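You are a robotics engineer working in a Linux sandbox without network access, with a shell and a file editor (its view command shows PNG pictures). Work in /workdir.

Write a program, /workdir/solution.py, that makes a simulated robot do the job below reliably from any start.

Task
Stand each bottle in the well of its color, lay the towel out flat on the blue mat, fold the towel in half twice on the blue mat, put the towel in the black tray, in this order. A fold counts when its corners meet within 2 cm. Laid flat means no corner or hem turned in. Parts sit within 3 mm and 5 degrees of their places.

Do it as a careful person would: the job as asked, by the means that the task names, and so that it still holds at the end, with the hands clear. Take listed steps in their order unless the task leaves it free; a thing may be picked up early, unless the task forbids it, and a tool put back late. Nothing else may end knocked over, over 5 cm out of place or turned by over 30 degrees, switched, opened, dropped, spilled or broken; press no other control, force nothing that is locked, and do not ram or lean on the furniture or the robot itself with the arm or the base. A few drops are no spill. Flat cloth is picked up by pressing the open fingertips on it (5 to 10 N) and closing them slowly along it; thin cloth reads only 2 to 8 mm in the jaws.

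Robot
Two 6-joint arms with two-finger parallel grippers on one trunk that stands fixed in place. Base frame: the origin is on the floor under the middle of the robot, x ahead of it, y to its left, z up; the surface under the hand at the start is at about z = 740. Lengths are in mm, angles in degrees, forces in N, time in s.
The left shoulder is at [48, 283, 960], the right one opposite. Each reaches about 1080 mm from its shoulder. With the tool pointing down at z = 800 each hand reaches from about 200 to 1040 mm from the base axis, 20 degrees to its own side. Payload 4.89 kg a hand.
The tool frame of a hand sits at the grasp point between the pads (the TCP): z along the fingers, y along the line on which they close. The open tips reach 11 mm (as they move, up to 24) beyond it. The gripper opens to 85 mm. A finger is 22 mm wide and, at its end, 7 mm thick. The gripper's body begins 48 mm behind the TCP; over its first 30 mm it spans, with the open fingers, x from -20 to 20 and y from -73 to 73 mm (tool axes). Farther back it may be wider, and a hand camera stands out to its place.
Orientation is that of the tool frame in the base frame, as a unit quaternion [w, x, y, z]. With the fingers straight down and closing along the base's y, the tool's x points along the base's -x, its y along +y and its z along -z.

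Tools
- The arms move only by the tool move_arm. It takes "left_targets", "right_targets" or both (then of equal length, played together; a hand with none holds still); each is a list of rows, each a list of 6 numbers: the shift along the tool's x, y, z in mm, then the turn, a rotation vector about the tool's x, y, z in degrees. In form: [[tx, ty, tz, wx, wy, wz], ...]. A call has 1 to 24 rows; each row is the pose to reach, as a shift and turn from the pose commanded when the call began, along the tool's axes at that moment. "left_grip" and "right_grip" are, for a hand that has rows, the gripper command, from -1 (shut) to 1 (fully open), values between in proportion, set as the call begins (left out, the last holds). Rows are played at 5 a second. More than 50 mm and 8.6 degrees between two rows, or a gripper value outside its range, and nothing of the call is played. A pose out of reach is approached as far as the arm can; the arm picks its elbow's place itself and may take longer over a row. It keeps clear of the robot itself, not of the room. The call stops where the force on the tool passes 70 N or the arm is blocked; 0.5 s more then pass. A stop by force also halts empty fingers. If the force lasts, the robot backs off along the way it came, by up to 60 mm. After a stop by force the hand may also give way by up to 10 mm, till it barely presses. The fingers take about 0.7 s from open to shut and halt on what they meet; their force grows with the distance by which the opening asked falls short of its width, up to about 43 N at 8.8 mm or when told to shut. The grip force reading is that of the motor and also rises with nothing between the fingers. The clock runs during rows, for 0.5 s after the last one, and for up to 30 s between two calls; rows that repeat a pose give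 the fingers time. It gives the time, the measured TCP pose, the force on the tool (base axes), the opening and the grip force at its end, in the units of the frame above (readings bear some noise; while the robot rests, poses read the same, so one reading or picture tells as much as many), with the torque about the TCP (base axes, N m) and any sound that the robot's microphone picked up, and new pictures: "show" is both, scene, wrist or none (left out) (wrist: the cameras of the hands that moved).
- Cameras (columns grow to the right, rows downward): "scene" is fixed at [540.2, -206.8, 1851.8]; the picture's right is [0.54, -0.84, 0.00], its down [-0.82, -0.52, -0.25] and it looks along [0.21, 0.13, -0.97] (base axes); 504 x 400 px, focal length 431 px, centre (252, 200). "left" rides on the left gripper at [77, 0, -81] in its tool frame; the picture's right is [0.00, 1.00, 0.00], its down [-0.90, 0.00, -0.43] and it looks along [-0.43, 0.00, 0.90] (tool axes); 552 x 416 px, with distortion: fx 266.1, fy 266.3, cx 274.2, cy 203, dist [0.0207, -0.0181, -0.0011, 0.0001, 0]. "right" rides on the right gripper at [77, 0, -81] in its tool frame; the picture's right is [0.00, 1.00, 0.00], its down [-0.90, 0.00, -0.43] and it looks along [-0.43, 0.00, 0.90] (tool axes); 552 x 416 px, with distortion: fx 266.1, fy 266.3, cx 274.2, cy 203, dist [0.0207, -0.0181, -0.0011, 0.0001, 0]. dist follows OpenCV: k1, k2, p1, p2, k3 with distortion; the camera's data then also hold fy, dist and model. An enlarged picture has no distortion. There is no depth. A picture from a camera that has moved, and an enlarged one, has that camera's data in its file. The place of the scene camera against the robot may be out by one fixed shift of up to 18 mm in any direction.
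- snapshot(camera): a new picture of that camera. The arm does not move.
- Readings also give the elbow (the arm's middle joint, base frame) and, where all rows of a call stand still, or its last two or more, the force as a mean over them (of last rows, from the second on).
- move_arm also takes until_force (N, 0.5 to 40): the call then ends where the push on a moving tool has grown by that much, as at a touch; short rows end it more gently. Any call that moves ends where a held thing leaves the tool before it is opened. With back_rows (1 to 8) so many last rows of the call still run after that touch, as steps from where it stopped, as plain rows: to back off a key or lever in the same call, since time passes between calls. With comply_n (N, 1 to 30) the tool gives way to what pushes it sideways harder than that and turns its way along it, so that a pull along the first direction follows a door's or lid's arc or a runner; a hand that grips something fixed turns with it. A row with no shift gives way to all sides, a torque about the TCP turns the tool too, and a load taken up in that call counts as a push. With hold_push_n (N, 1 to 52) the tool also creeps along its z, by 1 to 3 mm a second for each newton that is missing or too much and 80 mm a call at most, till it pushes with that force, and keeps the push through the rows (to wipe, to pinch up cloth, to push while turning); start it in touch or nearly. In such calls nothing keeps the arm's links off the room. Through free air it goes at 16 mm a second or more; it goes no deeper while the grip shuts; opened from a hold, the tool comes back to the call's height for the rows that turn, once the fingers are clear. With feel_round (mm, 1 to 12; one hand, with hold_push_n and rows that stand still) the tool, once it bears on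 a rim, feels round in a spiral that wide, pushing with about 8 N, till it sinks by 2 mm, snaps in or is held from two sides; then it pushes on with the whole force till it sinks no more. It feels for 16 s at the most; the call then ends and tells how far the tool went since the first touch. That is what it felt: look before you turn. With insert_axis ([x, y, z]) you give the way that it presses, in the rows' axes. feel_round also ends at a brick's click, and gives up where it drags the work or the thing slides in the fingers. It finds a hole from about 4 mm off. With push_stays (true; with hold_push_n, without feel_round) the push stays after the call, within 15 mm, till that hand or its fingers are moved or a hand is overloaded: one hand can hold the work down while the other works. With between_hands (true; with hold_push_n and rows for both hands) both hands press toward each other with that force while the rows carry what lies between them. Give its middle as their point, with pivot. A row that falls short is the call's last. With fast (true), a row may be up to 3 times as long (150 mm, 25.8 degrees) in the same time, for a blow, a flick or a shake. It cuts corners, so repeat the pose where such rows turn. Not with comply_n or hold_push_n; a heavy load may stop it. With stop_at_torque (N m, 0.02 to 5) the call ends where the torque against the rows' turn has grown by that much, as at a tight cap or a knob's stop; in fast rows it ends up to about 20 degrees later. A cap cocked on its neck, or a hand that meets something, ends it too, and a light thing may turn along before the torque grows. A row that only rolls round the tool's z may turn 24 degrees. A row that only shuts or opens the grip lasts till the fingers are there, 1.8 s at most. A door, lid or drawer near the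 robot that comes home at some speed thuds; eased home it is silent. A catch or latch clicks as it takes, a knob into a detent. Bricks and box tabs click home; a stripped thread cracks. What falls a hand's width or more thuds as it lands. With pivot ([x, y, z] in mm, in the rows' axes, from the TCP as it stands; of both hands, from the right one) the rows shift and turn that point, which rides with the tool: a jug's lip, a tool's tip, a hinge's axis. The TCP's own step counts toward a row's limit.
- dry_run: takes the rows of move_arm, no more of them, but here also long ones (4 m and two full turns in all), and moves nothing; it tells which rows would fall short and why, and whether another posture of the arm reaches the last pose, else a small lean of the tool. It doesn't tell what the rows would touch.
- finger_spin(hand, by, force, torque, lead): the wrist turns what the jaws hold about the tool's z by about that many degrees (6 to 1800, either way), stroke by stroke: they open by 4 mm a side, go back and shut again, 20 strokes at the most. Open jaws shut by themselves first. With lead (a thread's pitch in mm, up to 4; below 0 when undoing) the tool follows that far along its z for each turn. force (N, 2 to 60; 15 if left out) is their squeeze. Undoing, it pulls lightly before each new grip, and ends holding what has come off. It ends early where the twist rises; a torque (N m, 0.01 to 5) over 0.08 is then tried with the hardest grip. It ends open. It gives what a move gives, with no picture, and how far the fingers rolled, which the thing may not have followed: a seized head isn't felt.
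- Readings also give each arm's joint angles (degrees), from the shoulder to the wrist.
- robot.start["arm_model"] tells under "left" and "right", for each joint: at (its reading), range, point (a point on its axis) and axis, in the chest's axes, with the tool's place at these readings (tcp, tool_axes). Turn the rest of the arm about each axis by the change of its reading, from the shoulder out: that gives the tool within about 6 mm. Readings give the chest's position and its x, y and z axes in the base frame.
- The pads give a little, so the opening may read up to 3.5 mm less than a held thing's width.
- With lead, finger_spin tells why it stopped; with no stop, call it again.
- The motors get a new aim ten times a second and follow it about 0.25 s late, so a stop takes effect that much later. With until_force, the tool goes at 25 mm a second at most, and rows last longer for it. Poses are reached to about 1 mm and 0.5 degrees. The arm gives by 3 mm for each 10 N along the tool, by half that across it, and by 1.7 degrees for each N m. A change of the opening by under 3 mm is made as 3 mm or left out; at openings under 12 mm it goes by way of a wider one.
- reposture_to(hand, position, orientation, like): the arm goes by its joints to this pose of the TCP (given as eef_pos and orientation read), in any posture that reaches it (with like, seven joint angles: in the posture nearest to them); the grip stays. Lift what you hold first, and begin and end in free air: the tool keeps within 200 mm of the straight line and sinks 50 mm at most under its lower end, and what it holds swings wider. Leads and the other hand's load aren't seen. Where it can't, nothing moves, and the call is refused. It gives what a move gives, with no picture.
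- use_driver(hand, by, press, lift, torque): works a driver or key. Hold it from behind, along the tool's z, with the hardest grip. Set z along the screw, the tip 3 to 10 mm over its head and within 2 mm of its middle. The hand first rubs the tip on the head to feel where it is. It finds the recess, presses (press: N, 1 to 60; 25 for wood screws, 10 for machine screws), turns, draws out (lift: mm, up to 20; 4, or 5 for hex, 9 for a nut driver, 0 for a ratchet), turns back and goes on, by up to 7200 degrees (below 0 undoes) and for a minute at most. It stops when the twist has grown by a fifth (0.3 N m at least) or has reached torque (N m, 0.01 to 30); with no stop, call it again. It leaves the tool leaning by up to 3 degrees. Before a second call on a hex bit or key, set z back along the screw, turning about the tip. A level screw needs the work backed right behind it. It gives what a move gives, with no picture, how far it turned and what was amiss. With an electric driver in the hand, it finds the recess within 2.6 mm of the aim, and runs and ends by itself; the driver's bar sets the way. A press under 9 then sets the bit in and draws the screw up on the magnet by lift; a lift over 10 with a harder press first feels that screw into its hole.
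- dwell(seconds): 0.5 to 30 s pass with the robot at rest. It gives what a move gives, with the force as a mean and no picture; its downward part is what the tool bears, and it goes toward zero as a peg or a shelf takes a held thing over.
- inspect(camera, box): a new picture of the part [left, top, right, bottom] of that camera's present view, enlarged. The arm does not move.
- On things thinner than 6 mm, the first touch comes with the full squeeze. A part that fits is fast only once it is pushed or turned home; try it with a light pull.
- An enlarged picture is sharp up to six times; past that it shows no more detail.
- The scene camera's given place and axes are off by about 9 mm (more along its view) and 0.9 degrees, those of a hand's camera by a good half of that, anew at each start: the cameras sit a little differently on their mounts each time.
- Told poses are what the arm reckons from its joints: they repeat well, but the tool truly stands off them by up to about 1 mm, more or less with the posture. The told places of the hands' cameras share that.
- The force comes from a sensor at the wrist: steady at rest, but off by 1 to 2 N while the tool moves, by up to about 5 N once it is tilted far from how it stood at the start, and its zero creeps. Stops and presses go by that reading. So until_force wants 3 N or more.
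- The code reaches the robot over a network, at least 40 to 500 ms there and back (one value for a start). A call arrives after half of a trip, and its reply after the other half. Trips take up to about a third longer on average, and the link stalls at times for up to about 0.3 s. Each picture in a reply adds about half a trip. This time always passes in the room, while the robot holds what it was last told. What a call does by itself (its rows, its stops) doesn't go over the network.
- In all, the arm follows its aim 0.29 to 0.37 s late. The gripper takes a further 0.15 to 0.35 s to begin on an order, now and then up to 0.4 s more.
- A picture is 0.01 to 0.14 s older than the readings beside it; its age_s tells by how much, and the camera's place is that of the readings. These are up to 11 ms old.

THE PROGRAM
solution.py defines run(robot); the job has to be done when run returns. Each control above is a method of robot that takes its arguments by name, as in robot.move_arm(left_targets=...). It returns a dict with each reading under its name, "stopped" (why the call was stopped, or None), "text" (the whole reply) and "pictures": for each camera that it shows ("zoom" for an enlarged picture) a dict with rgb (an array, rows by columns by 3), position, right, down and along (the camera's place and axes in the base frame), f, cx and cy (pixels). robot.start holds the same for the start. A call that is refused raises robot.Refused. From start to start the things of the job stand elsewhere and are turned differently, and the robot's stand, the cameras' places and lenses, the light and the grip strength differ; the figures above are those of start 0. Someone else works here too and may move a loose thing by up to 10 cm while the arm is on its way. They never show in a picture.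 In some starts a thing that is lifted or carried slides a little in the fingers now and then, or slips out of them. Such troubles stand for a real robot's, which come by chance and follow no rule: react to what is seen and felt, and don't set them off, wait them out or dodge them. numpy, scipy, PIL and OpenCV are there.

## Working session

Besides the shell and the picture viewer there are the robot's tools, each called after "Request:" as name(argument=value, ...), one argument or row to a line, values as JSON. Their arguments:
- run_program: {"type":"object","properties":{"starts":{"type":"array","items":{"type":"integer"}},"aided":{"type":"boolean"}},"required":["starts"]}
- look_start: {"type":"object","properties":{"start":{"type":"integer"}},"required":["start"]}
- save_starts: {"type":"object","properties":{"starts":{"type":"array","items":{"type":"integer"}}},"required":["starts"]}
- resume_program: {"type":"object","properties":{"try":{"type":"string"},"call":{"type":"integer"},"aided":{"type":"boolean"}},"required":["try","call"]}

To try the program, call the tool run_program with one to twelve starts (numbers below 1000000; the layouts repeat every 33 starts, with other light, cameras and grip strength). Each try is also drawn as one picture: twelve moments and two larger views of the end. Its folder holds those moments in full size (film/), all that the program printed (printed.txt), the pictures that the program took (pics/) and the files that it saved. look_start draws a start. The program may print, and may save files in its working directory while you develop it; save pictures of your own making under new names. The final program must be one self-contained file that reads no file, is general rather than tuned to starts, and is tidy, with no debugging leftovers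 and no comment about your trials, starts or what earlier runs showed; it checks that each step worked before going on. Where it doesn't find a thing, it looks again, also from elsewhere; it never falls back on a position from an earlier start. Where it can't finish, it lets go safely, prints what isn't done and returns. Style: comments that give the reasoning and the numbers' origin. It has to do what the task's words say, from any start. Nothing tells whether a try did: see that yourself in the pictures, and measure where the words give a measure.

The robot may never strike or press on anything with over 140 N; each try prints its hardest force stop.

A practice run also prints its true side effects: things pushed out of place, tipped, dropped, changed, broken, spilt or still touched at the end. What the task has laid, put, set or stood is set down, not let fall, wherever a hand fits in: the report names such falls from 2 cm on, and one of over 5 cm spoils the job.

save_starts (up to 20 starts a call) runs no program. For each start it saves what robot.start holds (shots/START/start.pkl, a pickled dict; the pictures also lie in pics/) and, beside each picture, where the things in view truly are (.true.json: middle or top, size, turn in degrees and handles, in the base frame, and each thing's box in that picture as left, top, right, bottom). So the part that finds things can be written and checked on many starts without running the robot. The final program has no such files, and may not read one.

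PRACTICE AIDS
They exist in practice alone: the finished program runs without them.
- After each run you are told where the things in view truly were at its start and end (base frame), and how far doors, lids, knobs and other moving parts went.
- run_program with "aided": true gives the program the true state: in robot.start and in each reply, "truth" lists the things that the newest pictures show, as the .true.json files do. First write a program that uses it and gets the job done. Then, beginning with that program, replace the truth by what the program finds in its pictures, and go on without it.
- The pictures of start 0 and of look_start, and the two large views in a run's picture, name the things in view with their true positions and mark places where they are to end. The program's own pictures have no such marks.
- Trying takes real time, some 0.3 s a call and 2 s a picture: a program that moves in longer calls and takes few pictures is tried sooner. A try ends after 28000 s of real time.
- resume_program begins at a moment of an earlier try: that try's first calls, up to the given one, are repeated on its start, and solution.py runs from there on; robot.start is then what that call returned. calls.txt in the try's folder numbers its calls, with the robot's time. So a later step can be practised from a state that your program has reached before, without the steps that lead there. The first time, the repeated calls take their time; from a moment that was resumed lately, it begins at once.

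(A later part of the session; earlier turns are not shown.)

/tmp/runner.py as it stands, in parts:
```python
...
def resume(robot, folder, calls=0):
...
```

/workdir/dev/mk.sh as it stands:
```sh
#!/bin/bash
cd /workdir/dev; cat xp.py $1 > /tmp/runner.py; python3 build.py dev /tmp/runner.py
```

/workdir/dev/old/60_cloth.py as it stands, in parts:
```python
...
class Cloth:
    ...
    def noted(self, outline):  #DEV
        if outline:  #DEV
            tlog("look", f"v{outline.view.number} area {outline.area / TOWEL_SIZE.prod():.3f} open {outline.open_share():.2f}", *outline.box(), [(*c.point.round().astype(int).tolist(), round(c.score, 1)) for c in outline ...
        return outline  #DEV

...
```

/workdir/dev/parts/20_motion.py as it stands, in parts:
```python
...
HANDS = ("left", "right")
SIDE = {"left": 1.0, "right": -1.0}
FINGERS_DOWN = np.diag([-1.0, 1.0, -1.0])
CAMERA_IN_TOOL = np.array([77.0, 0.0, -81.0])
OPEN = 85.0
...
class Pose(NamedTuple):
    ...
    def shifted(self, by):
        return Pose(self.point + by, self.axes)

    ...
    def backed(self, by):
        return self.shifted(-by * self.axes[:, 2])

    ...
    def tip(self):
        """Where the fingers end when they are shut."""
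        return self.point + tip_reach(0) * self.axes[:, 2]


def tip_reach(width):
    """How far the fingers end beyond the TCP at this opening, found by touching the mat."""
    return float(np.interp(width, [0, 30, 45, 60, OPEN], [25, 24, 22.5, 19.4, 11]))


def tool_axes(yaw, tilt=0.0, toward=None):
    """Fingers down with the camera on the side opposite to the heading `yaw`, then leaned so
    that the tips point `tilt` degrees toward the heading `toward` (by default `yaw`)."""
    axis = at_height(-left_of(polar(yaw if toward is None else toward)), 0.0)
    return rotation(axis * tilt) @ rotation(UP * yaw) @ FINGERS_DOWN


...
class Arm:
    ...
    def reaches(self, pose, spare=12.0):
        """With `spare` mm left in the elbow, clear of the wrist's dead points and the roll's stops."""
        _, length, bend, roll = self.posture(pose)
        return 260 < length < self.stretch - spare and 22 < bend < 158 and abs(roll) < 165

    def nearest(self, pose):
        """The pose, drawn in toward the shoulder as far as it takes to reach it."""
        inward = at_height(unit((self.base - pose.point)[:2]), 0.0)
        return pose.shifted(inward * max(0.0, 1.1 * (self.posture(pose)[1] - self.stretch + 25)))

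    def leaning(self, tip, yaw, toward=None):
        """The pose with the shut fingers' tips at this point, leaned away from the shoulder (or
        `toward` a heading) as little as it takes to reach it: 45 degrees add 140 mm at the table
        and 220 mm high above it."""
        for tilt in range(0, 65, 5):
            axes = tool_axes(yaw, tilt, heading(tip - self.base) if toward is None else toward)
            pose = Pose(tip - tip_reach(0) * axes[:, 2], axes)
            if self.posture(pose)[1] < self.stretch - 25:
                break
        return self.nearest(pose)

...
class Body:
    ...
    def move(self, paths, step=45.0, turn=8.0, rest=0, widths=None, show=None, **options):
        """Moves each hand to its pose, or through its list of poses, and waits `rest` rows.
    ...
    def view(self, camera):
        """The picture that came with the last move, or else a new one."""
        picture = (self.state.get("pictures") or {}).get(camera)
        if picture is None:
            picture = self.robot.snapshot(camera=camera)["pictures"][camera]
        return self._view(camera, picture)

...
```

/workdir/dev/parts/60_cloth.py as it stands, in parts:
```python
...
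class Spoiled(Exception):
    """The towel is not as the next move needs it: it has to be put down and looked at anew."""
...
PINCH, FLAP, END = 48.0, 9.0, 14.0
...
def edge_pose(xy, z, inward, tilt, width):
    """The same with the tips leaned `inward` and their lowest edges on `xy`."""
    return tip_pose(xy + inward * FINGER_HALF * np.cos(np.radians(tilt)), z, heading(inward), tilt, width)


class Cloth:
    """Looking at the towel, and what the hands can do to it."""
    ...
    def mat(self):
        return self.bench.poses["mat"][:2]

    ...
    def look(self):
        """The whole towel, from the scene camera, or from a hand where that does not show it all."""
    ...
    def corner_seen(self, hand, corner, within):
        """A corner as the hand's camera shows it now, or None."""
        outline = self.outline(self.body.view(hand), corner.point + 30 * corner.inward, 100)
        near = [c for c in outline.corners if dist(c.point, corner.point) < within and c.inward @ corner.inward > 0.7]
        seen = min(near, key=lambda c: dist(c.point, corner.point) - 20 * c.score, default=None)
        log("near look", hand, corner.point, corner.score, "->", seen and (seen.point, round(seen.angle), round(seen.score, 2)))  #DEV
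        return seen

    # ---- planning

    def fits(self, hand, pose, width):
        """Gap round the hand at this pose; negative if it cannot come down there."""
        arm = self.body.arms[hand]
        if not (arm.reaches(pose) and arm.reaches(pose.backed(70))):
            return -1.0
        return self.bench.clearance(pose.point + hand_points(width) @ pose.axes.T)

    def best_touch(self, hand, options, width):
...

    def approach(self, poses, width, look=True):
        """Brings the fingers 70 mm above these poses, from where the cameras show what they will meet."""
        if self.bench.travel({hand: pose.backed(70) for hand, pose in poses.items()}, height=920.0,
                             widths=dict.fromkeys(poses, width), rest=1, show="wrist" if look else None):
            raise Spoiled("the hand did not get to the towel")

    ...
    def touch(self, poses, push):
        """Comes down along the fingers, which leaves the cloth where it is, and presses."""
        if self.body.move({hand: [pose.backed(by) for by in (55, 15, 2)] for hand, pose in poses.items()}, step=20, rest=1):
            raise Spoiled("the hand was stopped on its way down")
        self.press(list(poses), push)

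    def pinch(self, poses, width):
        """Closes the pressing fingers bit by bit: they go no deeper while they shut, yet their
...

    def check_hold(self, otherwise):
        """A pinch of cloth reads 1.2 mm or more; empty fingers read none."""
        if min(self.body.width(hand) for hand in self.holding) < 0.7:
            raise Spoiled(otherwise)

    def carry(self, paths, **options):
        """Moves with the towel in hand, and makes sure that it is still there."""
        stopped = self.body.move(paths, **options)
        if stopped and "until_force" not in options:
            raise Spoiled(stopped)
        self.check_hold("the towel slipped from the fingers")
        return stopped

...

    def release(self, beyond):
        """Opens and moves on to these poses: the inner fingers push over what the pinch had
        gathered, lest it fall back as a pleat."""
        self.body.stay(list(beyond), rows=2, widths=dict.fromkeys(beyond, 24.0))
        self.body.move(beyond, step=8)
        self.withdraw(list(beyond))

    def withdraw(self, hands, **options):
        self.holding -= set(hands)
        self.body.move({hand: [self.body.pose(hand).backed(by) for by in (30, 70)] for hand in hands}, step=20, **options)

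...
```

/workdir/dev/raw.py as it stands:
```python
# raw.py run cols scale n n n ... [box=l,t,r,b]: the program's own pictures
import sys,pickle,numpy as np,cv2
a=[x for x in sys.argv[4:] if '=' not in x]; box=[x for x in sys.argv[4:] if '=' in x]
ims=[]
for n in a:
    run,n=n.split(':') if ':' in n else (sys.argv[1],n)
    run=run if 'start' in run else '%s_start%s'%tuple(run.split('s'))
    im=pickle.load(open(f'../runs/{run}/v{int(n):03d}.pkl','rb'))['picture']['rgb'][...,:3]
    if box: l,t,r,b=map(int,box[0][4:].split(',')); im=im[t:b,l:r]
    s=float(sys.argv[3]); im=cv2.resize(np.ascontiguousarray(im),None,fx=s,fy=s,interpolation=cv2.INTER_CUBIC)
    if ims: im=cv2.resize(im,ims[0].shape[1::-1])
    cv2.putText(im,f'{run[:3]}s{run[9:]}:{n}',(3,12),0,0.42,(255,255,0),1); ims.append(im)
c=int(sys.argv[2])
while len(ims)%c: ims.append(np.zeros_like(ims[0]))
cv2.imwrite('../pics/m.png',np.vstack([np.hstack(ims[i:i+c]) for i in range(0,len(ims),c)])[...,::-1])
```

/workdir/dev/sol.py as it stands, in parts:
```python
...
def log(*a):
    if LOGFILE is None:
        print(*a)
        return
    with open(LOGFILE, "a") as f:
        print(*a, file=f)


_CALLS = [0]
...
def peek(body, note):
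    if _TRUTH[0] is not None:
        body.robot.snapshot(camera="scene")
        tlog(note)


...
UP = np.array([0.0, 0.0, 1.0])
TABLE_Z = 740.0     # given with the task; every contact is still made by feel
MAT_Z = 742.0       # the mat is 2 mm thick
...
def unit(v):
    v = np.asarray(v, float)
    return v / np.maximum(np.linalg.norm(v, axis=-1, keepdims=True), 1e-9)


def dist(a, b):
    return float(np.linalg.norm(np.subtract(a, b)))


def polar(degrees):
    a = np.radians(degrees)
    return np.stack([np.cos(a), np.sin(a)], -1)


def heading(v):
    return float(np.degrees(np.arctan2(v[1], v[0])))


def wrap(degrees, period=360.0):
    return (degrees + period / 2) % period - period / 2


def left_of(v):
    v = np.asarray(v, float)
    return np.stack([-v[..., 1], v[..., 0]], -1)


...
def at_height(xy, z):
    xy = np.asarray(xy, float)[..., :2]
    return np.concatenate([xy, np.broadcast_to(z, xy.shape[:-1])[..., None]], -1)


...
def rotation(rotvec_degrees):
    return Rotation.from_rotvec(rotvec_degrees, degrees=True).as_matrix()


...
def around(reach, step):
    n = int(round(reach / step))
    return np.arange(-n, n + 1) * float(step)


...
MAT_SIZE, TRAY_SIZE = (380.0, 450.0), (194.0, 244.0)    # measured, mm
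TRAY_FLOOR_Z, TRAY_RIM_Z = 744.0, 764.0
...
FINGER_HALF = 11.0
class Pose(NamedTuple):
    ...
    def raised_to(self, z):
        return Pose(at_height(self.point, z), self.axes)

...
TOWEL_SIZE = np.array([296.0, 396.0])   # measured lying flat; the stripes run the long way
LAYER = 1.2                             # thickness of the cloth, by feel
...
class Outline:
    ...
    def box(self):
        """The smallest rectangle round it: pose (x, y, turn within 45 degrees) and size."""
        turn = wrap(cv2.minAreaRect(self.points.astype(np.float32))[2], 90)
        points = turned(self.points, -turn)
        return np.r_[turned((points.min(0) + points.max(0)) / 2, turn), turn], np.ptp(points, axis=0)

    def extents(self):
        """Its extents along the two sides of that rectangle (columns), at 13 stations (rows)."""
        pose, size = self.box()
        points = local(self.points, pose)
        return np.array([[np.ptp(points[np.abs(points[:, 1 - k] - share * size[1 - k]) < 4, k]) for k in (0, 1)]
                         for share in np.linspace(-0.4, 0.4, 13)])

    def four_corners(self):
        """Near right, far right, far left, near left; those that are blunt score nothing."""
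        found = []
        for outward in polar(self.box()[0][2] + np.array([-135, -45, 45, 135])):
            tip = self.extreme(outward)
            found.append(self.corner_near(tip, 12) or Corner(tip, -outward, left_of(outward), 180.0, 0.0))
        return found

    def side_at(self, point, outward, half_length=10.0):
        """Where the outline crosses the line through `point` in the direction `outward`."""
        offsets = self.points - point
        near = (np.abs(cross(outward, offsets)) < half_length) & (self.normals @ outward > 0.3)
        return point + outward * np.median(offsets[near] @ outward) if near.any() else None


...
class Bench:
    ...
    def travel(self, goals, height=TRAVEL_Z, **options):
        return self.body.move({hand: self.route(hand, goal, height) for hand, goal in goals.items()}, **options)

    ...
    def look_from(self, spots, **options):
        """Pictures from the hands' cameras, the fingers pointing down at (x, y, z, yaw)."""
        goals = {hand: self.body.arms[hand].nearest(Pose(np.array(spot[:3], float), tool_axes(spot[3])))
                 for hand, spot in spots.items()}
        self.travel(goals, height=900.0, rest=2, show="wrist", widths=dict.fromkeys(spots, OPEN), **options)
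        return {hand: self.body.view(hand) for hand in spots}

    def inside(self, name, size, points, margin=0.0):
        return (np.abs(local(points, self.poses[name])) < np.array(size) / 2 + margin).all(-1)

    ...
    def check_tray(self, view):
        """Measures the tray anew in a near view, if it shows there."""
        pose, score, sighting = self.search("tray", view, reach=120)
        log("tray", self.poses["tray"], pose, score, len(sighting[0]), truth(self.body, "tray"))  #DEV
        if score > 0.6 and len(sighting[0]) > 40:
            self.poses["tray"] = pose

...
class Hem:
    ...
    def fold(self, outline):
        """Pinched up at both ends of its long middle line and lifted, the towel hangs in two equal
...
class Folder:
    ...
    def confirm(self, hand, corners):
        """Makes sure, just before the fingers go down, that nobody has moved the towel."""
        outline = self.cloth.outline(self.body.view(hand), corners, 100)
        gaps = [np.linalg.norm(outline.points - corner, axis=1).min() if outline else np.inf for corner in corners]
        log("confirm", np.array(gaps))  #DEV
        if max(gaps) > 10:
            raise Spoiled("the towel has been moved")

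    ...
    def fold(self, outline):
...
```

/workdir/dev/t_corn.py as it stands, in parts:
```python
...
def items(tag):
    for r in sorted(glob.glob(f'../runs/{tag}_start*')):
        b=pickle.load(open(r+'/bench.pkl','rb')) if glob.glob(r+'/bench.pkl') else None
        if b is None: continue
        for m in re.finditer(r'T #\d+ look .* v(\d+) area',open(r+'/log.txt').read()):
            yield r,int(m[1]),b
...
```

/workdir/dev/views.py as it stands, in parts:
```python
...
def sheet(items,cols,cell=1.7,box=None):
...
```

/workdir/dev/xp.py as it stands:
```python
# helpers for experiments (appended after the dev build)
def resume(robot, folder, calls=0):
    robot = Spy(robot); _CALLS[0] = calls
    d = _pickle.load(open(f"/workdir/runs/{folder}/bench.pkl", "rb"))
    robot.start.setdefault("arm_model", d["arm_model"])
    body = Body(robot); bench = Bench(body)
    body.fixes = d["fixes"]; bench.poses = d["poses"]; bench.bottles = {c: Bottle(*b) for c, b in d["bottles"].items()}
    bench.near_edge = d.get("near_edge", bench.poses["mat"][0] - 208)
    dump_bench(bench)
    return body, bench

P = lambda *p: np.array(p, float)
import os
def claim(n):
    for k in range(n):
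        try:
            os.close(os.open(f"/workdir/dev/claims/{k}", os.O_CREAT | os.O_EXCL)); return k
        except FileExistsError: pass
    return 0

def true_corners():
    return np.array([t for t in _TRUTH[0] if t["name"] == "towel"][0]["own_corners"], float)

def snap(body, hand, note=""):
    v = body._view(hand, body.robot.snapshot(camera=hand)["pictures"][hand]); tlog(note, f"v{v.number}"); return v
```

```bash
cd /workdir/dev; cp -r parts old/parts045; cat > parts/80_fold.py <<'E'
# ---------------------------------------------------------------- step 3: the two folds

AHEAD, LEFTWARD = np.eye(2)


def fills(outline, size, under, over):
    """Whether the outline is a full rectangle of about this size."""
    excess = outline.extents() - size
    log("fills", excess.min(0), np.median(excess, 0), excess.max(0), outline.box()[1] - size, round(outline.area / np.prod(size), 3))  #DEV
    return bool((excess > -np.array(under)).all() and (excess < over).all() and outline.area > 0.88 * np.prod(size))


class FirstFold:
    """Pinched up at both ends of its short middle line and lifted, the towel hangs in two equal
    halves, and is laid down like a sheet. Its corners are never touched. It is laid so that its
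    near end juts out over the table's edge, where the fingers can take both layers by their faces."""

    JUT = 18.0          # twice as much droops and doubles up in the fingers
    NEAR_INSET, FAR_INSET = 7.0, 22.0     # of the leaning fingers' lowest edges, their near ones

    def __init__(self, cloth):
        self.cloth, self.bench, self.body = cloth, cloth.bench, cloth.body

    def is_done(self, outline):
        on_table = TOWEL_SIZE[0] - self.JUT - 4
        return self.cloth.overhangs(outline) and fills(outline, np.array([on_table, TOWEL_SIZE[1] / 2]), (12, 16), (10, 12))

    def grips(self, near, far, far_hand, tilt):
        along = unit(far - near)
        spots = {far_hand: far - self.FAR_INSET * along, OTHER_HAND[far_hand]: near + self.NEAR_INSET * along}
        return {hand: edge_pose(spots[hand], MAT_Z + LAYER, along, tilt, PINCH) for hand in HANDS}

    def plan(self, near, far):
        """Which hand takes the far hem, and how far it has to lean. The other one leans as much,
        or the wrists would come too near each other."""
        for tilt, far_hand in itertools.product(range(12, 42, 2), HANDS):
            if all(self.cloth.fits(hand, pose, PINCH) > 5 for hand, pose in self.grips(near, far, far_hand, tilt).items()):
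                return far_hand, tilt
        raise Spoiled("the far hem is out of reach")

    def hem_middle(self, hand, middle, outward):
        """The middle of a long hem as this hand's camera shows it."""
        inner = middle - 35 * outward
        outline = self.cloth.outline(self.body.view(hand), inner, 260)
        sides = outline and [outline.side_at(inner, way * left_of(outward), 15) for way in (-1, 1)]
        hem = outline and [outline.side_at(inner + way * 70 * left_of(outward), outward, 25) for way in (-1, 1)]
        log("hem middle", hand, middle, sides, hem)  #DEV
        if outline and all(point is not None for point in sides + hem):
            seen = np.mean(sides, 0) + outward * ((np.mean(hem, 0) - inner) @ outward)
            if dist(seen, middle) < 12:
                return seen
        raise Spoiled("the towel has been moved")

    def course(self, turn, stations):
        """The hands' ways when they turn the line between them back by `turn` and carry the near
        one through the stations (point, swing about that line). A hand that would fall short
        swings as much less or more as it takes."""
        poses = {hand: self.body.pose(hand) for hand in HANDS}
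        near = min((pose.tip for pose in poses.values()), key=lambda tip: tip[0])
        square, paths = rotation(-turn * UP), {hand: [] for hand in HANDS}
        for (hand, pose), (point, wanted) in itertools.product(poses.items(), stations):
            tip = point + at_height(square @ (pose.tip - near), 0.0)
            options = [Pose.with_tip(tip, rotation([wanted + more, 0, 0]) @ square @ pose.axes) for more in sorted(around(50, 2), key=abs)]
            step = next((option for option in options if self.body.arms[hand].reaches(option)), None)
            if step is None:
                raise Spoiled("the fold is out of reach")
            paths[hand].append(step)
        log("swing", {h: [round(float(np.degrees(np.arcsin(p.axes[1, 2])))) for p in path] for h, path in paths.items()})  #DEV
        return paths

    def place(self):
        """The y of the halved towel's middle: where both hands reach alike, yet on the mat, and so far
        from the bottles that the right hand's camera passes them in the second fold."""
        return float(np.clip(max(0.0, self.bench.poses["caddy"][1] + 320), *(self.cloth.mat[1] + np.array([-112, 112]))))

    SWING, OPEN, PUSH_OVER, HIGH = 12, 30.0, ((-12, 20), (-36, 22)), 13

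    def run(self, outline):
        near_right, far_right, far_left, near_left = (corner.point for corner in outline.four_corners())
        near, far = (near_right + near_left) / 2, (far_right + far_left) / 2
        far_hand, tilt = self.plan(near, far)
        self.cloth.approach(self.grips(near, far, far_hand, tilt), PINCH, above=140)
        along = unit(far - near)
        near, far = self.hem_middle(OTHER_HAND[far_hand], near, -along), self.hem_middle(far_hand, far, along)
        self.cloth.pinch(self.grips(near, far, far_hand, tilt), PINCH)
        peek(self.body, "pinched")  #DEV

        # 176 mm hang down, and a draw of 235 mm toward the near hand's side pulls the lower half taut.
        side, along = SIDE[far_hand], unit(far - near)
        tip = self.body.pose(OTHER_HAND[far_hand]).tip
        x = self.bench.near_edge - self.JUT + (tip[:2] - near) @ along
        y = self.place() - side * (TOWEL_SIZE[1] / 4 - 18)
        stations = [(at_height(tip[:2] - 30 * AHEAD, MAT_Z + 110), 0)] + [
            (np.array([x, y + side * back, MAT_Z + z]), side * swing) for back, z, swing in (
                (235, 215, 0), (222, 170, 0), (110, 75, self.SWING), (45, 28, self.SWING), (0, self.HIGH, self.SWING))]
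        paths = self.course(heading(along), stations)
        self.cloth.carry({hand: path[:2] for hand, path in paths.items()}, step=22, rest=4)
        peek(self.body, "hanging")  #DEV
        self.cloth.carry({hand: path[2:] for hand, path in paths.items()}, step=16, rest=1)
        peek(self.body, "down")  #DEV
        self.cloth.release(HANDS, -side * LEFTWARD, self.OPEN, self.PUSH_OVER)
        self.crease_side = -side


class SecondFold:
    """Both hands take the end that juts out, and carry it over to the far end."""

    PITCH = 72.0        # of the fingers from the vertical when they take the end
    TOE_IN = 16.0       # keeps the wrists apart
    INSET = 18.0        # of the fingers' middles from the sides
    HIGH, SHORT, WIDE = 14.0, 9.0, 60.0

    def __init__(self, cloth):
        self.cloth, self.bench, self.body = cloth, cloth.bench, cloth.body

    @staticmethod
    def is_done(outline):
        return fills(outline, TOWEL_SIZE / 2, (14, 18), (16, 14))

    def pose(self, hand, tip, pitch):
        """With the camera on the outside. A hand that would fall short leans forward."""
        for more in range(0, 30, 2):
            axes = rotation([0, 90 - pitch - more, 0]) @ rotation(-SIDE[hand] * self.TOE_IN * UP) @ tool_axes(-90 * SIDE[hand], 90, 0)
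            pose = Pose.with_tip(np.array(tip, float), axes)
            if self.body.arms[hand].reaches(pose):
                break
        if more: log("lean", hand, pitch + more)  #DEV
        return pose

    def run(self, outline):
        edge, middle = self.bench.near_edge, outline.centre[1]
        ys = {hand: outline.side_at(np.array([edge + 25, middle]), SIDE[hand] * LEFTWARD)[1] - SIDE[hand] * self.INSET for hand in HANDS}
        far = {hand: outline.side_at(np.array([edge + 150, (2 * ys[hand] + middle) / 3]), AHEAD, 20)[0] for hand in HANDS}
        log("ys", ys, "far", far)  #DEV

        def at_edge(*stations):
            return {hand: [self.pose(hand, (edge + x, ys[hand], TABLE_Z + z), pitch) for x, z, pitch in stations] for hand in HANDS}

        # The fingers reach 14 mm farther shut than open; they are to end 5 mm short of the table.
        self.bench.travel({hand: path[0] for hand, path in at_edge((-35, 90, 45)).items()}, height=900.0,
                          widths=dict.fromkeys(HANDS, OPEN), rest=1, show="wrist")
        for hand in HANDS:
            self.cloth.confirm(hand, [[far[hand], ys[hand]], [edge + 25, ys[hand] + SIDE[hand] * self.INSET]])
        if self.body.move(at_edge((-27, -4, self.PITCH), (7, -4, self.PITCH)), step=15, rest=1):
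            raise Spoiled("the hands did not get to the towel's end")
        self.body.move(at_edge((-1, 3, self.PITCH)), widths=dict.fromkeys(HANDS, 45.0))
        self.cloth.holding |= set(HANDS)
        self.body.move(at_edge((-5, 3, self.PITCH)), rest=3, widths=dict.fromkeys(HANDS, 0.0))
        peek(self.body, "gripped")  #DEV
        self.cloth.check_hold("the fingers did not get both layers", 1.5)

        def over(*stations):
            """Through stations given in arm's lengths from the middle line; the bend there takes up some cloth."""
            paths = {}
            for hand in HANDS:
                line = far[hand] - TOWEL_SIZE[0] / 2
                length = line - (edge - 5) - self.SHORT
                paths[hand] = [self.pose(hand, (line + share * length, ys[hand], MAT_Z + z), pitch) for share, z, pitch in stations]
            return paths

        self.cloth.carry(over((-0.88, 42, 50), (-0.5, 82, 25), (0, 98, 0), (0.5, 75, -10)), step=14)
        self.cloth.carry(over((0.85, 35, -10), (1, self.HIGH, -10)), step=10, rest=2)
        peek(self.body, "down")  #DEV
        self.cloth.release(HANDS, AHEAD, self.WIDE)
E
python3 - <<'E'
import re
p='/workdir/dev/parts/20_motion.py'; s=open(p).read()
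s=s.replace('''SIDE = {"left": 1.0, "right": -1.0}
''','''SIDE = {"left": 1.0, "right": -1.0}
OTHER_HAND = {"left": "right", "right": "left"}
''')
s=s.replace('''        return self.point + tip_reach(0) * self.axes[:, 2]
''','''        return self.point + tip_reach(0) * self.axes[:, 2]

    @staticmethod
    def with_tip(tip, axes):
        return Pose(tip, axes).backed(tip_reach(0))
''')
s=s.replace('''            axes = tool_axes(yaw, tilt, heading(tip - self.base) if toward is None else toward)
            pose = Pose(tip - tip_reach(0) * axes[:, 2], axes)
''','''            pose = Pose.with_tip(tip, tool_axes(yaw, tilt, heading(tip - self.base) if toward is None else toward))
''')
open(p,'w').write(s)
p='/workdir/dev/parts/60_cloth.py'; s=open(p).read()
s=s.replace('''    def approach(self, poses, width, look=True):
        """Brings the fingers 70 mm above these poses, from where the cameras show what they will meet."""
        if self.bench.travel({hand: pose.backed(70) for''','''    def approach(self, poses, width, look=True, above=70):
        """Brings the fingers above these poses, from where the cameras show what they will meet."""
        if self.bench.travel({hand: pose.backed(above) for''')
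s=s.replace('''    def check_hold(self, otherwise):''','''    def check_hold(self, otherwise, least=0.7):''').replace('for hand in self.holding) < 0.7:','for hand in self.holding) < least:')
a=s.index('    def release(self, beyond):'); b=s.index('    def withdraw(')
s=s[:a]+'''    def release(self, hands, outward, width, then=()):
        """Lets go of an edge that has been laid down. The hands move `outward` as they open, so
        that the inner fingers stay put and don't rub the top layer. They may `then` go on through
        stations (way outward, height) to tip over what they held."""
        held = {hand: self.body.pose(hand) for hand in hands}
        self.body.move({hand: pose.shifted(at_height((width / 2 - 8) * outward, 3.0)) for hand, pose in held.items()},
                       step=6, rest=2, widths=dict.fromkeys(hands, width))
        peek(self.body, "opened")  #DEV
        if then:
            self.body.move({hand: [self.body.arms[hand].nearest(pose.shifted(at_height(-way * outward, MAT_Z + z - pose.tip[2]))) for way, z in then]
                            for hand, pose in held.items()}, step=8)
        self.withdraw(hands)

'''+s[b:]
s=s.replace('''    # ---- planning
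''','''    def confirm(self, hand, points):
        """Makes sure, just before the fingers go to it, that the outline still runs through these points."""
        outline = self.outline(self.body.view(hand), points, 100)
        gaps = [np.linalg.norm(outline.points - point, axis=1).min() if outline else np.inf for point in points]
        log("confirm", np.array(gaps))  #DEV
        if max(gaps) > 10:
            raise Spoiled("the towel has been moved")

    def overhangs(self, outline):
        return np.sum(outline.points[:, 0] < self.bench.near_edge + 12) > 150

    # ---- planning
''')
open(p,'w').write(s)
E
cat > r3.py <<'E'
def run(robot):
    body, bench = resume(robot, "044_start12", 148)
    cloth = Cloth(bench)
    first, second = FirstFold(cloth), SecondFold(cloth)
    try:
        first.run(cloth.look())
        outline = cloth.look(); log("half", first.is_done(outline))
        second.run(outline)
        outline = cloth.look(); log("quarter", second.is_done(outline))
    except Spoiled as e: log("SPOILED", e)
    log("calls", _CALLS[0])
E
./mk.sh r3.py; python3 -c "import sys; sys.path.insert(0,'/workdir'); import solution"
```

```text
(no output)
```

Request:
resume_program(
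  try="044_start12",
  call=148,
  aided=true,
)

```text
start 12: the program ran to its end; ended at 437 s after 22 calls; force stops 0; side effects: none; picture: runs/065_start12/film.png
truly, at the start (base frame, mm): color wheel caddy middle [693.0, -364.0, 758.0], turned 13.0 degrees; white squeeze bottle middle [786.0, 2.0, 798.0], turned 166.0 degrees; red squeeze bottle middle [925.0, 39.0, 798.0], turned 22.0 degrees; orange squeeze bottle middle [830.0, -162.0, 798.0], turned 179.0 degrees; yellow squeeze bottle middle [913.0, -148.0, 798.0], turned 59.0 degrees; green squeeze bottle middle [679.0, 35.0, 798.0], turned 78.0 degrees; blue squeeze bottle middle [773.0, -81.0, 798.0], turned 124.0 degrees; purple squeeze bottle middle [910.0, -52.0, 798.0], turned -178.0 degrees; towel middle [826.0, 359.0, 760.0], its own corners [[809.0, 337.0, 753.0], [912.0, 256.0, 758.0], [873.0, 362.0, 758.0], [728.0, 466.0, 741.0]], 27% lying open; blue mat top [815.0, -15.0, 742.0], turned -90.0 degrees; linen tray top [925.0, -398.0, 744.0], turned -96.0 degrees; black tray middle [925.0, -398.0, 752.0], turned -96.0 degrees
truly, at the end (base frame, mm): color wheel caddy middle [693.0, -364.0, 758.0], turned 13.0 degrees; white squeeze bottle middle [693.0, -365.0, 804.0], turned 166.0 degrees; red squeeze bottle middle [709.0, -312.0, 804.0], turned 92.0 degrees; orange squeeze bottle middle [747.0, -351.0, 804.0], turned -161.0 degrees; yellow squeeze bottle middle [731.0, -405.0, 804.0], turned 59.0 degrees; green squeeze bottle middle [678.0, -416.0, 804.0], turned 62.0 degrees; blue squeeze bottle middle [640.0, -377.0, 804.0], turned 134.0 degrees; purple squeeze bottle middle [656.0, -324.0, 804.0], turned 147.0 degrees; towel middle [717.0, -2.0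, 744.0], its own corners [[569.0, -99.0, 745.0], [865.0, -98.0, 743.0], [868.0, -85.0, 743.0], [572.0, -90.0, 740.0]], 51% lying open; blue mat top [815.0, -15.0, 742.0], turned -90.0 degrees; linen tray top [925.0, -398.0, 744.0], turned -96.0 degrees
```

```bash
cd /workdir/runs; cat > ../dev/tl.sh <<'E'
#!/bin/bash
# short log of a run (default: the last)
cd /workdir/runs; r=${1:-$(ls -d [0-9]*_start* | tail -1)}
grep -vE '^  (\[#|view)' $r/log.txt | sed -e 's/np.float64//g; s/array//g; s/, /,/g' | cut -c1-${2:-260}
E
chmod +x ../dev/tl.sh; ../dev/tl.sh
```

```text
T #150 look [[646,-194,747],[942,-200,743],[945,191,752],[651,197,749]] 1.0 752.0 d01 296 d23 294 d03 391 d12 391 max 492 v2 area 0.999 open 1.00 [794.    0.1  -0.5] [305.3 397.4] [295.7 394. ] [299.1 397.1] [(941,-198,1.0),(949,194,1.0),(650,198,1.0),(644,-19
hem middle left [646.8   1.4] [([684.1,199.5]),([ 679.6,-195.6])] [([644.2, 71.4]),([641.6,-68.6])]
hem middle right [944.9  -2.1] [([ 907.6,-199.5]),([912.2,200.1])] [([939.5,-72. ]),([940.3, 68. ])]
T #158 pinched [[645,-177,747],[940,-178,744],[942,180,747],[646,177,748]] 0.92 759.0 d01 295 d23 296 d03 354 d12 358 max 464
swing {'left': [0,0,0,-12,-12,-12],'right': [0,0,0,-12,-12,-10]}
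T #160 hanging [[568,-156,772],[859,-172,771],[867,-140,777],[573,-149,771]] 0.08 967.0 d01 291 d23 294 d03 9 d12 34 max 299
T #162 down [[570,-99,745],[866,-98,743],[868,-85,743],[572,-90,740]] 0.49 769.0 d01 296 d23 296 d03 10 d12 13 max 298
T #164 opened [[569,-99,745],[865,-98,743],[868,-85,743],[572,-90,740]] 0.51 759.0 d01 296 d23 296 d03 11 d12 13 max 299
T #169 look [[569,-99,745],[865,-98,743],[868,-85,743],[572,-90,740]] 0.51 759.0 d01 296 d23 296 d03 11 d12 13 max 299 v6 area 0.470 open 0.91 [727.4  -2.2   0.7] [281. 200.] [278.1 196.8] [280.6 199.9] [(866,-96,0.9),(865,93,0.8),(587,95,0.1),(588,-102,0.1)]
fills [ 4.1 -1.2] [5.1 1. ] [6.6 1.9] [7. 2.] 1.016
half True
ys {'left': (77.5),'right': (-84.5)} far {'left': (865.5),'right': (868.4991598578213)}
confirm [12.2  7. ]
SPOILED the towel has been moved
calls 170
```

```bash
cd /workdir/dev; grep -l "def scoop" r*.py old/* 2>/dev/null; grep -h -A22 "def scoop" r2.py r1.py ../runs/06[01]_start12/solution.py | tail -26
```

```text
old/80_fold.py
    def over_tray(self, along, z):
        """The right hand over the tray's long middle line, leaned forward as far as reach wants it."""
--
    def scoop(self, outline):
        """Takes the middle of the second fold, which joins all four layers. The hand leans by 12
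        degrees so that its outer finger slides on the mat, and follows the closing fingers so
        that the inner one stays put: if it moved, it would drag the top layer along."""
        pose, _ = outline.box()
        inward, width = polar(pose[2] + 90), 36.0
        fold = outline.side_at(pose[:2], -inward, 20)
        axes = tool_axes(pose[2], 12, pose[2] + 90)
        slope = abs(axes[2, 1])
        grip = Pose(at_height(fold + (width / 2 - 8) * inward, MAT_Z + (width / 2 + 7) * slope) - tip_reach(width) * axes[:, 2], axes)
        self.cloth.approach({"right": grip}, width)
        self.confirm("right", [fold + side * 50 * left_of(inward) for side in (-1, 1)])
        self.cloth.touch({"right": grip}, 3.0)
        self.cloth.holding.add("right")
        start = self.body.pose("right")
        for opening in np.linspace(width, 0, 4)[1:]:
            half = (width - max(opening, 4)) / 2
            self.body.move({"right": start.shifted(at_height(half * inward, 0.8 - half * slope))}, rest=1, widths={"right": opening})
        peek(self.body, "scooped")  #DEV
        self.cloth.check_hold("the fingers closed on nothing")

    def over_tray(self, along, z):
        """The right hand over the tray's long middle line, leaned forward as far as reach wants it."""
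```

```bash
cd /workdir/runs; for r in 05[6-9]_start12 06[01]_start12; do n=$(grep -c "def scoop" $r/solution.py); echo $r $n; done; awk '/^def scoop/,/^$/' 059_start12/solution.py 060_start12/solution.py 061_start12/solution.py | head -24
```

```text
056_start12 2
057_start12 2
058_start12 2
059_start12 2
060_start12 1
061_start12 1
def scoop(cloth, hand, edge, inward, D, yaw, tilt=4.0, push=6.0):
    body = cloth.body
    W = D + 8
    axes = tool_axes(yaw, tilt, heading(inward)); slope = abs(axes[2, 1])
    grip = Pose(at_height(edge + (D - W / 2) * inward, MAT_Z + (W / 2 + 7) * slope + 1) - tip_reach(W) * axes[:, 2], axes)
    cloth.bench.travel({hand: grip.backed(25)}, height=900.0, widths={hand: W})
    body.move({hand: grip.backed(2)}, step=12)
    cloth.press([hand], push); cloth.holding.add(hand)
    n = int(np.ceil(W / 12)); start = body.pose(hand)
    for opening in np.linspace(W, 0, n + 1)[1:]:
        aim = start.point + at_height(inward * (W - max(opening, 5)) / 2, 0.0)
        body.move({hand: Pose(at_height(aim, body.pose(hand).point[2]), start.axes)}, rest=1, widths={hand: opening}, hold_push_n=push)
```

```bash
cd /workdir/dev; cat > parts/85_tray.py <<'E'
# ---------------------------------------------------------------- step 4: into the tray

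class Packer:
    """The folded towel is taken by the side where the two halves of the first fold lie on each
    other, hung up, and drawn into the tray, which pulls all its layers taut again."""

    DEPTH = 40.0        # with less, the outer finger rides over the lowest layers
    SLOPE = 8.0         # lets the outer finger bear on the mat while the inner one rests on four layers
    LEAN = 10.0         # forward, as reach wants it at the tray
    PUSH = 6.0

    def __init__(self, cloth):
        self.cloth, self.bench, self.body = cloth, cloth.bench, cloth.body

    def scoop(self, outline, side):
        """The hand follows its closing fingers so that the inner one stays put: if it moved, it
        would drag the top layer along. Returns the direction into the towel."""
        pose, _ = outline.box()
        inward, width = polar(pose[2] - 90 * side), self.DEPTH + 8
        edge = outline.side_at(pose[:2], -inward, 20)
        axes = rotation(-side * self.SLOPE * at_height(polar(pose[2]), 0.0)) @ tool_axes(pose[2], self.LEAN)
        height = (width / 2 + 7) * abs(axes[2, 1]) + FINGER_HALF * abs(axes[2, 0])
        grip = Pose(at_height(edge + (self.DEPTH - width / 2) * inward, MAT_Z + height + 1) - tip_reach(width) * axes[:, 2], axes)
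        self.cloth.approach({"right": grip}, width)
        self.cloth.confirm("right", [edge + way * 45 * left_of(inward) for way in (-1, 1)])
        self.cloth.touch({"right": grip}, self.PUSH)
        self.cloth.holding.add("right")
        start = self.body.pose("right")
        for opening in np.linspace(width, 0, int(np.ceil(width / 12)) + 1)[1:]:
            aim = start.shifted(at_height(inward * (width - max(opening, 5)) / 2, 0.0)).raised_to(self.body.pose("right").point[2])
            self.body.move({"right": aim}, rest=1, widths={"right": opening}, hold_push_n=self.PUSH)
        peek(self.body, "scooped")  #DEV
        self.cloth.check_hold("the fingers closed on nothing")

    def over_tray(self, along, z):
        """The right hand over the tray's long middle line, leaned forward as far as reach wants it."""
        arm, tray = self.body.arms["right"], self.bench.poses["tray"]
        turn = wrap(tray[2], 180)
        tip = at_height(tray[:2] + along * polar(turn + 90), z)
        for tilt in np.arange(self.LEAN, 45, 2):
            pose = Pose.with_tip(tip, tool_axes(turn, tilt))
            if arm.reaches(pose):
                break
        log("tilt", along, tilt)  #DEV
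        return arm.nearest(pose)

    def run(self, outline, side):
        """About 175 mm hang down, and the tray's floor is 225 mm long."""
        self.scoop(outline, side)
        here = self.body.pose("right")
        lift = [here.shifted(np.array([0, -side * y, z])) for y, z in ((0, 25), (50, 120), (120, 205))]
        self.cloth.carry({"right": lift + [self.over_tray(150, TRAY_RIM_Z + 200)]}, step=22, rest=3, show="wrist")
        self.bench.check_tray(self.body.view("right"))
        peek(self.body, "over the tray")  #DEV
        self.cloth.carry({"right": [self.over_tray(along, TRAY_FLOOR_Z + z) for along, z in (
            (145, 195), (110, 160), (35, 80), (-35, 32), (-76, 18))]}, step=14, rest=1)
        peek(self.body, "in the tray")  #DEV
        self.cloth.release(["right"], polar(wrap(self.bench.poses["tray"][2], 180) - 90), 26.0)

    def is_done(self):
        tray = self.bench.poses["tray"]
        view = self.bench.look_from({"right": (tray[0] - 20, tray[1], 960, 0)})["right"]
        outline = self.cloth.outline(view, tray[:2], 220, z=TRAY_FLOOR_Z + 8)
        noted(outline)  #DEV
        return bool(outline) and fills(outline, TOWEL_SIZE / 2, (25, 35), (20, 18)) and self.bench.inside("tray", TRAY_SIZE, outline.points, 6).all()
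E
sed -i 's/if max(gaps) > 10:/if max(gaps) > 18:/' parts/60_cloth.py
cat > r3.py <<'E'
def run(robot):
    body, bench = resume(robot, "044_start12", 148)
    cloth = Cloth(bench)
    first, second, packer = FirstFold(cloth), SecondFold(cloth), Packer(cloth)
    try:
        first.run(cloth.look())
        outline = cloth.look(); log("half", first.is_done(outline))
        second.run(outline)
        outline = cloth.look(); log("quarter", second.is_done(outline))
        packer.run(outline, first.crease_side)
        log("tray", packer.is_done())
    except Spoiled as e: log("SPOILED", e)
    log("calls", _CALLS[0])
E
./mk.sh r3.py; python3 -c "import sys; sys.path.insert(0,'/workdir'); import solution"
```

```text
(no output)
```

Request:
resume_program(
  try="044_start12",
  call=148,
  aided=true,
)

```text
start 12: the program ran to its end; ended at 498 s after 53 calls; force stops 0; side effects: none; picture: runs/066_start12/film.png
truly, at the start (base frame, mm): color wheel caddy middle [693.0, -364.0, 758.0], turned 13.0 degrees; white squeeze bottle middle [786.0, 2.0, 798.0], turned 166.0 degrees; red squeeze bottle middle [925.0, 39.0, 798.0], turned 22.0 degrees; orange squeeze bottle middle [830.0, -162.0, 798.0], turned 179.0 degrees; yellow squeeze bottle middle [913.0, -148.0, 798.0], turned 59.0 degrees; green squeeze bottle middle [679.0, 35.0, 798.0], turned 78.0 degrees; blue squeeze bottle middle [773.0, -81.0, 798.0], turned 124.0 degrees; purple squeeze bottle middle [910.0, -52.0, 798.0], turned -178.0 degrees; towel middle [826.0, 359.0, 760.0], its own corners [[809.0, 337.0, 753.0], [912.0, 256.0, 758.0], [873.0, 362.0, 758.0], [728.0, 466.0, 741.0]], 27% lying open; blue mat top [815.0, -15.0, 742.0], turned -90.0 degrees;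 linen tray top [925.0, -398.0, 744.0], turned -96.0 degrees; black tray middle [925.0, -398.0, 752.0], turned -96.0 degrees
truly, at the end (base frame, mm): color wheel caddy middle [693.0, -364.0, 758.0], turned 13.0 degrees; white squeeze bottle middle [693.0, -365.0, 804.0], turned 166.0 degrees; red squeeze bottle middle [709.0, -312.0, 804.0], turned 92.0 degrees; orange squeeze bottle middle [747.0, -351.0, 804.0], turned -161.0 degrees; yellow squeeze bottle middle [731.0, -405.0, 804.0], turned 59.0 degrees; green squeeze bottle middle [678.0, -416.0, 804.0], turned 62.0 degrees; blue squeeze bottle middle [640.0, -377.0, 804.0], turned 134.0 degrees; purple squeeze bottle middle [656.0, -324.0, 804.0], turned 147.0 degrees; towel middle [921.0, -375.0, 761.0], its own corners [[1027.0, -351.0, 745.0], [909.0, -227.0, 752.0], [901.0, -233.0, 755.0], [1002.0, -384.0, 745.0]], 27% lying open; blue mat top [815.0, -15.0, 742.0], turned -90.0 degrees; linen tray top [925.0, -398.0, 744.0], turned -96.0 degrees; black tray middle [925.0, -398.0, 752.0], turned -96.0 degrees; blue paint jar middle [1240.0, -621.0, 791.0], turned -108.0 degrees
```

```bash
/workdir/dev/tl.sh | tail -n +5
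```

```text
swing {'left': [0,0,0,-12,-12,-12],'right': [0,0,0,-11,-11,-11]}
T #160 hanging [[572,-159,770],[864,-175,774],[870,-142,778],[575,-152,769]] 0.07 970.0 d01 292 d23 295 d03 8 d12 34 max 299
T #162 down [[571,-99,747],[867,-99,743],[868,-91,743],[572,-96,740]] 0.49 769.0 d01 296 d23 296 d03 8 d12 8 max 297
T #164 opened [[570,-99,746],[867,-99,744],[868,-91,743],[572,-96,740]] 0.5 758.0 d01 297 d23 296 d03 7 d12 8 max 298
T #169 look [[570,-99,746],[867,-99,744],[868,-91,743],[572,-96,740]] 0.5 758.0 d01 297 d23 296 d03 7 d12 8 max 298 v6 area 0.469 open 0.91 [728.2  -3.1   0.7] [280.1 200.5] [276.2 196.7] [279.6 200.1] [(868,-98,1.0),(866,88,0.8),(589,96,0.1),(589,-102,0.1)]
fills [ 2.2 -1.3] [4.2 1.1] [5.6 2.1] [6.1 2.5] 1.014
half True
ys {'left': (77.5),'right': (-85.41720068081047)} far {'left': (865.4999990890424),'right': (868.5)}
confirm [9.5 4.5]
confirm [2.7 1.9]
T #174 gripped [[571,-99,747],[867,-99,744],[868,-91,743],[574,-97,745]] 0.51 758.0 d01 296 d23 294 d03 4 d12 8 max 297
T #177 down [[856,-100,763],[872,-99,745],[869,-91,743],[855,-97,762]] 0.26 768.0 d01 24 d23 24 d03 3 d12 9 max 25
T #179 opened [[870,-99,746],[872,-99,745],[869,-91,743],[866,-95,752]] 0.26 767.0 d01 2 d23 10 d03 8 d12 9 max 10
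T #183 look [[870,-99,746],[872,-99,745],[869,-91,743],[866,-95,752]] 0.26 767.0 d01 2 d23 10 d03 8 d12 9 max 10 v10 area 0.250 open 1.00 [797.   -2.3   0. ] [149.  203.6] [144.4 199.1] [149.  203.6] [(872,-99,0.9),(871,99,1.0),(726,100,0.0),(723,-104,0.1)]
fills [-3.6  1.1] [-2.  2.] [1.  5.6] [1.  5.6] 0.999
quarter True
confirm [1.  1.1]
T #191 scooped [[871,-103,745],[872,-103,743],[869,-92,743],[864,-92,752]] 0.23 775.0 d01 2 d23 10 d03 15 d12 11 max 16
tilt 150 10.0
tray [ 926.  -398.9   -6.5] [ 930.2 -409.4   -6.5] 0.7894736842105263 51 ([925.0,-398.0,744.0],-96.0,None)
T #194 over the tray [[1019,-255,799],[877,-152,743],[877,-151,745],[1003,-287,801]] 0.12 976.0 d01 184 d23 194 d03 36 d12 2 max 194
tilt 145 10.0
tilt 110 10.0
tilt 35 10.0
tilt -35 10.0
tilt -76 10.0
T #197 in the tray [[1027,-352,745],[909,-227,752],[901,-233,755],[1002,-384,745]] 0.27 791.0 d01 172 d23 182 d03 41 d12 10 max 183
T #199 opened [[1027,-351,745],[909,-227,752],[901,-233,755],[1002,-384,745]] 0.27 791.0 d01 171 d23 182 d03 41 d12 10 max 183
T #201 look [[1027,-351,745],[909,-227,752],[901,-233,755],[1002,-384,745]] 0.27 791.0 d01 171 d23 182 d03 41 d12 10 max 183 v13 area 0.286 open 0.23 [ 947.4 -370.6   12. ] [188.6 295.5] [64.3 35.9] [181.3 293.8] [(989,-506,0.0),(1038,-341,0.1),(967,-233,0.4),
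fills [ -83.7 -162.1] [-21.4  36.3] [33.3 95.8] [40.6 97.5] 1.143
tray False
calls 201
```

View /workdir/runs/066_start12/film.png

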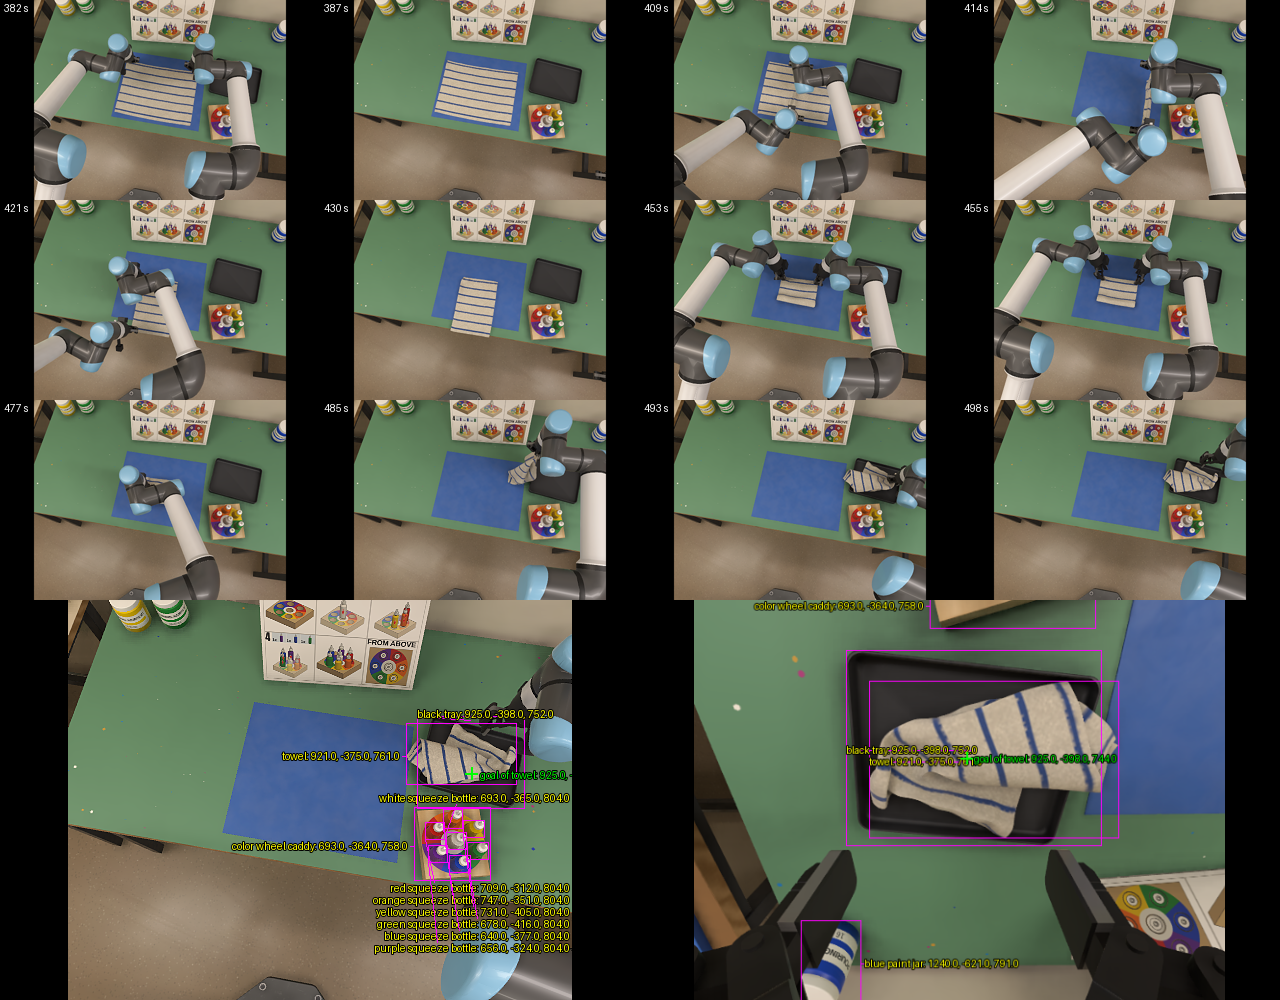

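```bash
cd /workdir/dev; sed -n '/T #183 look/,/T #194/p' ../runs/066_start12/log.txt | grep '^  \[' | cut -c1-150; python3 raw.py 066s12 2 1 10 11 12 13
```

```text
  [#184 468.1s/217] R[780.9  94.5 838.5] e[-0.1  0.4 -0.3] F[-0.1 -0.2  0.7] w48.8 {'right_grip': 0.13} 
  [#185 470.2s/219] R[792.8  84.6 773. ] e[-0.1 -0.2  0.5] F[ 0.  -0.5  0.8] w48.8  
  [#186 471.7s/222] R[793.7  83.7 768.3] e[ 0.9 -0.9 -4.7] F[-2.4  0.5  6.8] w49.2 T[-23.9   2.   -3.2] lev-7.59 {'hold_push_n': 6.0} 
  [#187 472.9s/225] R[794.2  79.4 769.1] e[0.5 1.7 0.8] F[-0.9  3.6  4.6] w36.8 T[-23.7   4.1   3.7] lev-7.43 {'hold_push_n': 6.0, 'right_grip': -0.15
  [#188 474.1s/232] R[794.   71.9 769.1] e[0.3 0.2 0. ] F[0.  4.8 5.8] w22.8 T[-20.5   5.2   4.9] lev-7.59 {'hold_push_n': 6.0, 'right_grip': -0.44} 
  [#189 476.0s/243] R[793.7  64.8 769.6] e[ 0.  -0.9  0.5] F[-0.2  3.6  5.2] w12.9 T[-4.4  4.7 -1.9] lev-7.93 {'hold_push_n': 6.0, 'right_grip': -0.72
  [#190 477.2s/249] R[793.5  60.9 771.7] e[-0.2 -1.3  2.1] F[-3.1 -1.6  9.3] w3.9 T[3.1 8.2 0.3] lev-8.05 {'hold_push_n': 6.0, 'right_grip': -1.0} 
  [#192 482.9s/282] R[ 934.4 -244.5  981. ] e[-4.2  4.9 -7.6] F[ 0.3 -0.3 -0.2] w3.7  
  [#193 484.4s/290] R[ 938.6 -250.   982.2] e[ 0.  -0.6 -6.4] F[-0.1 -0.1 -0.7] w3.7  
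```

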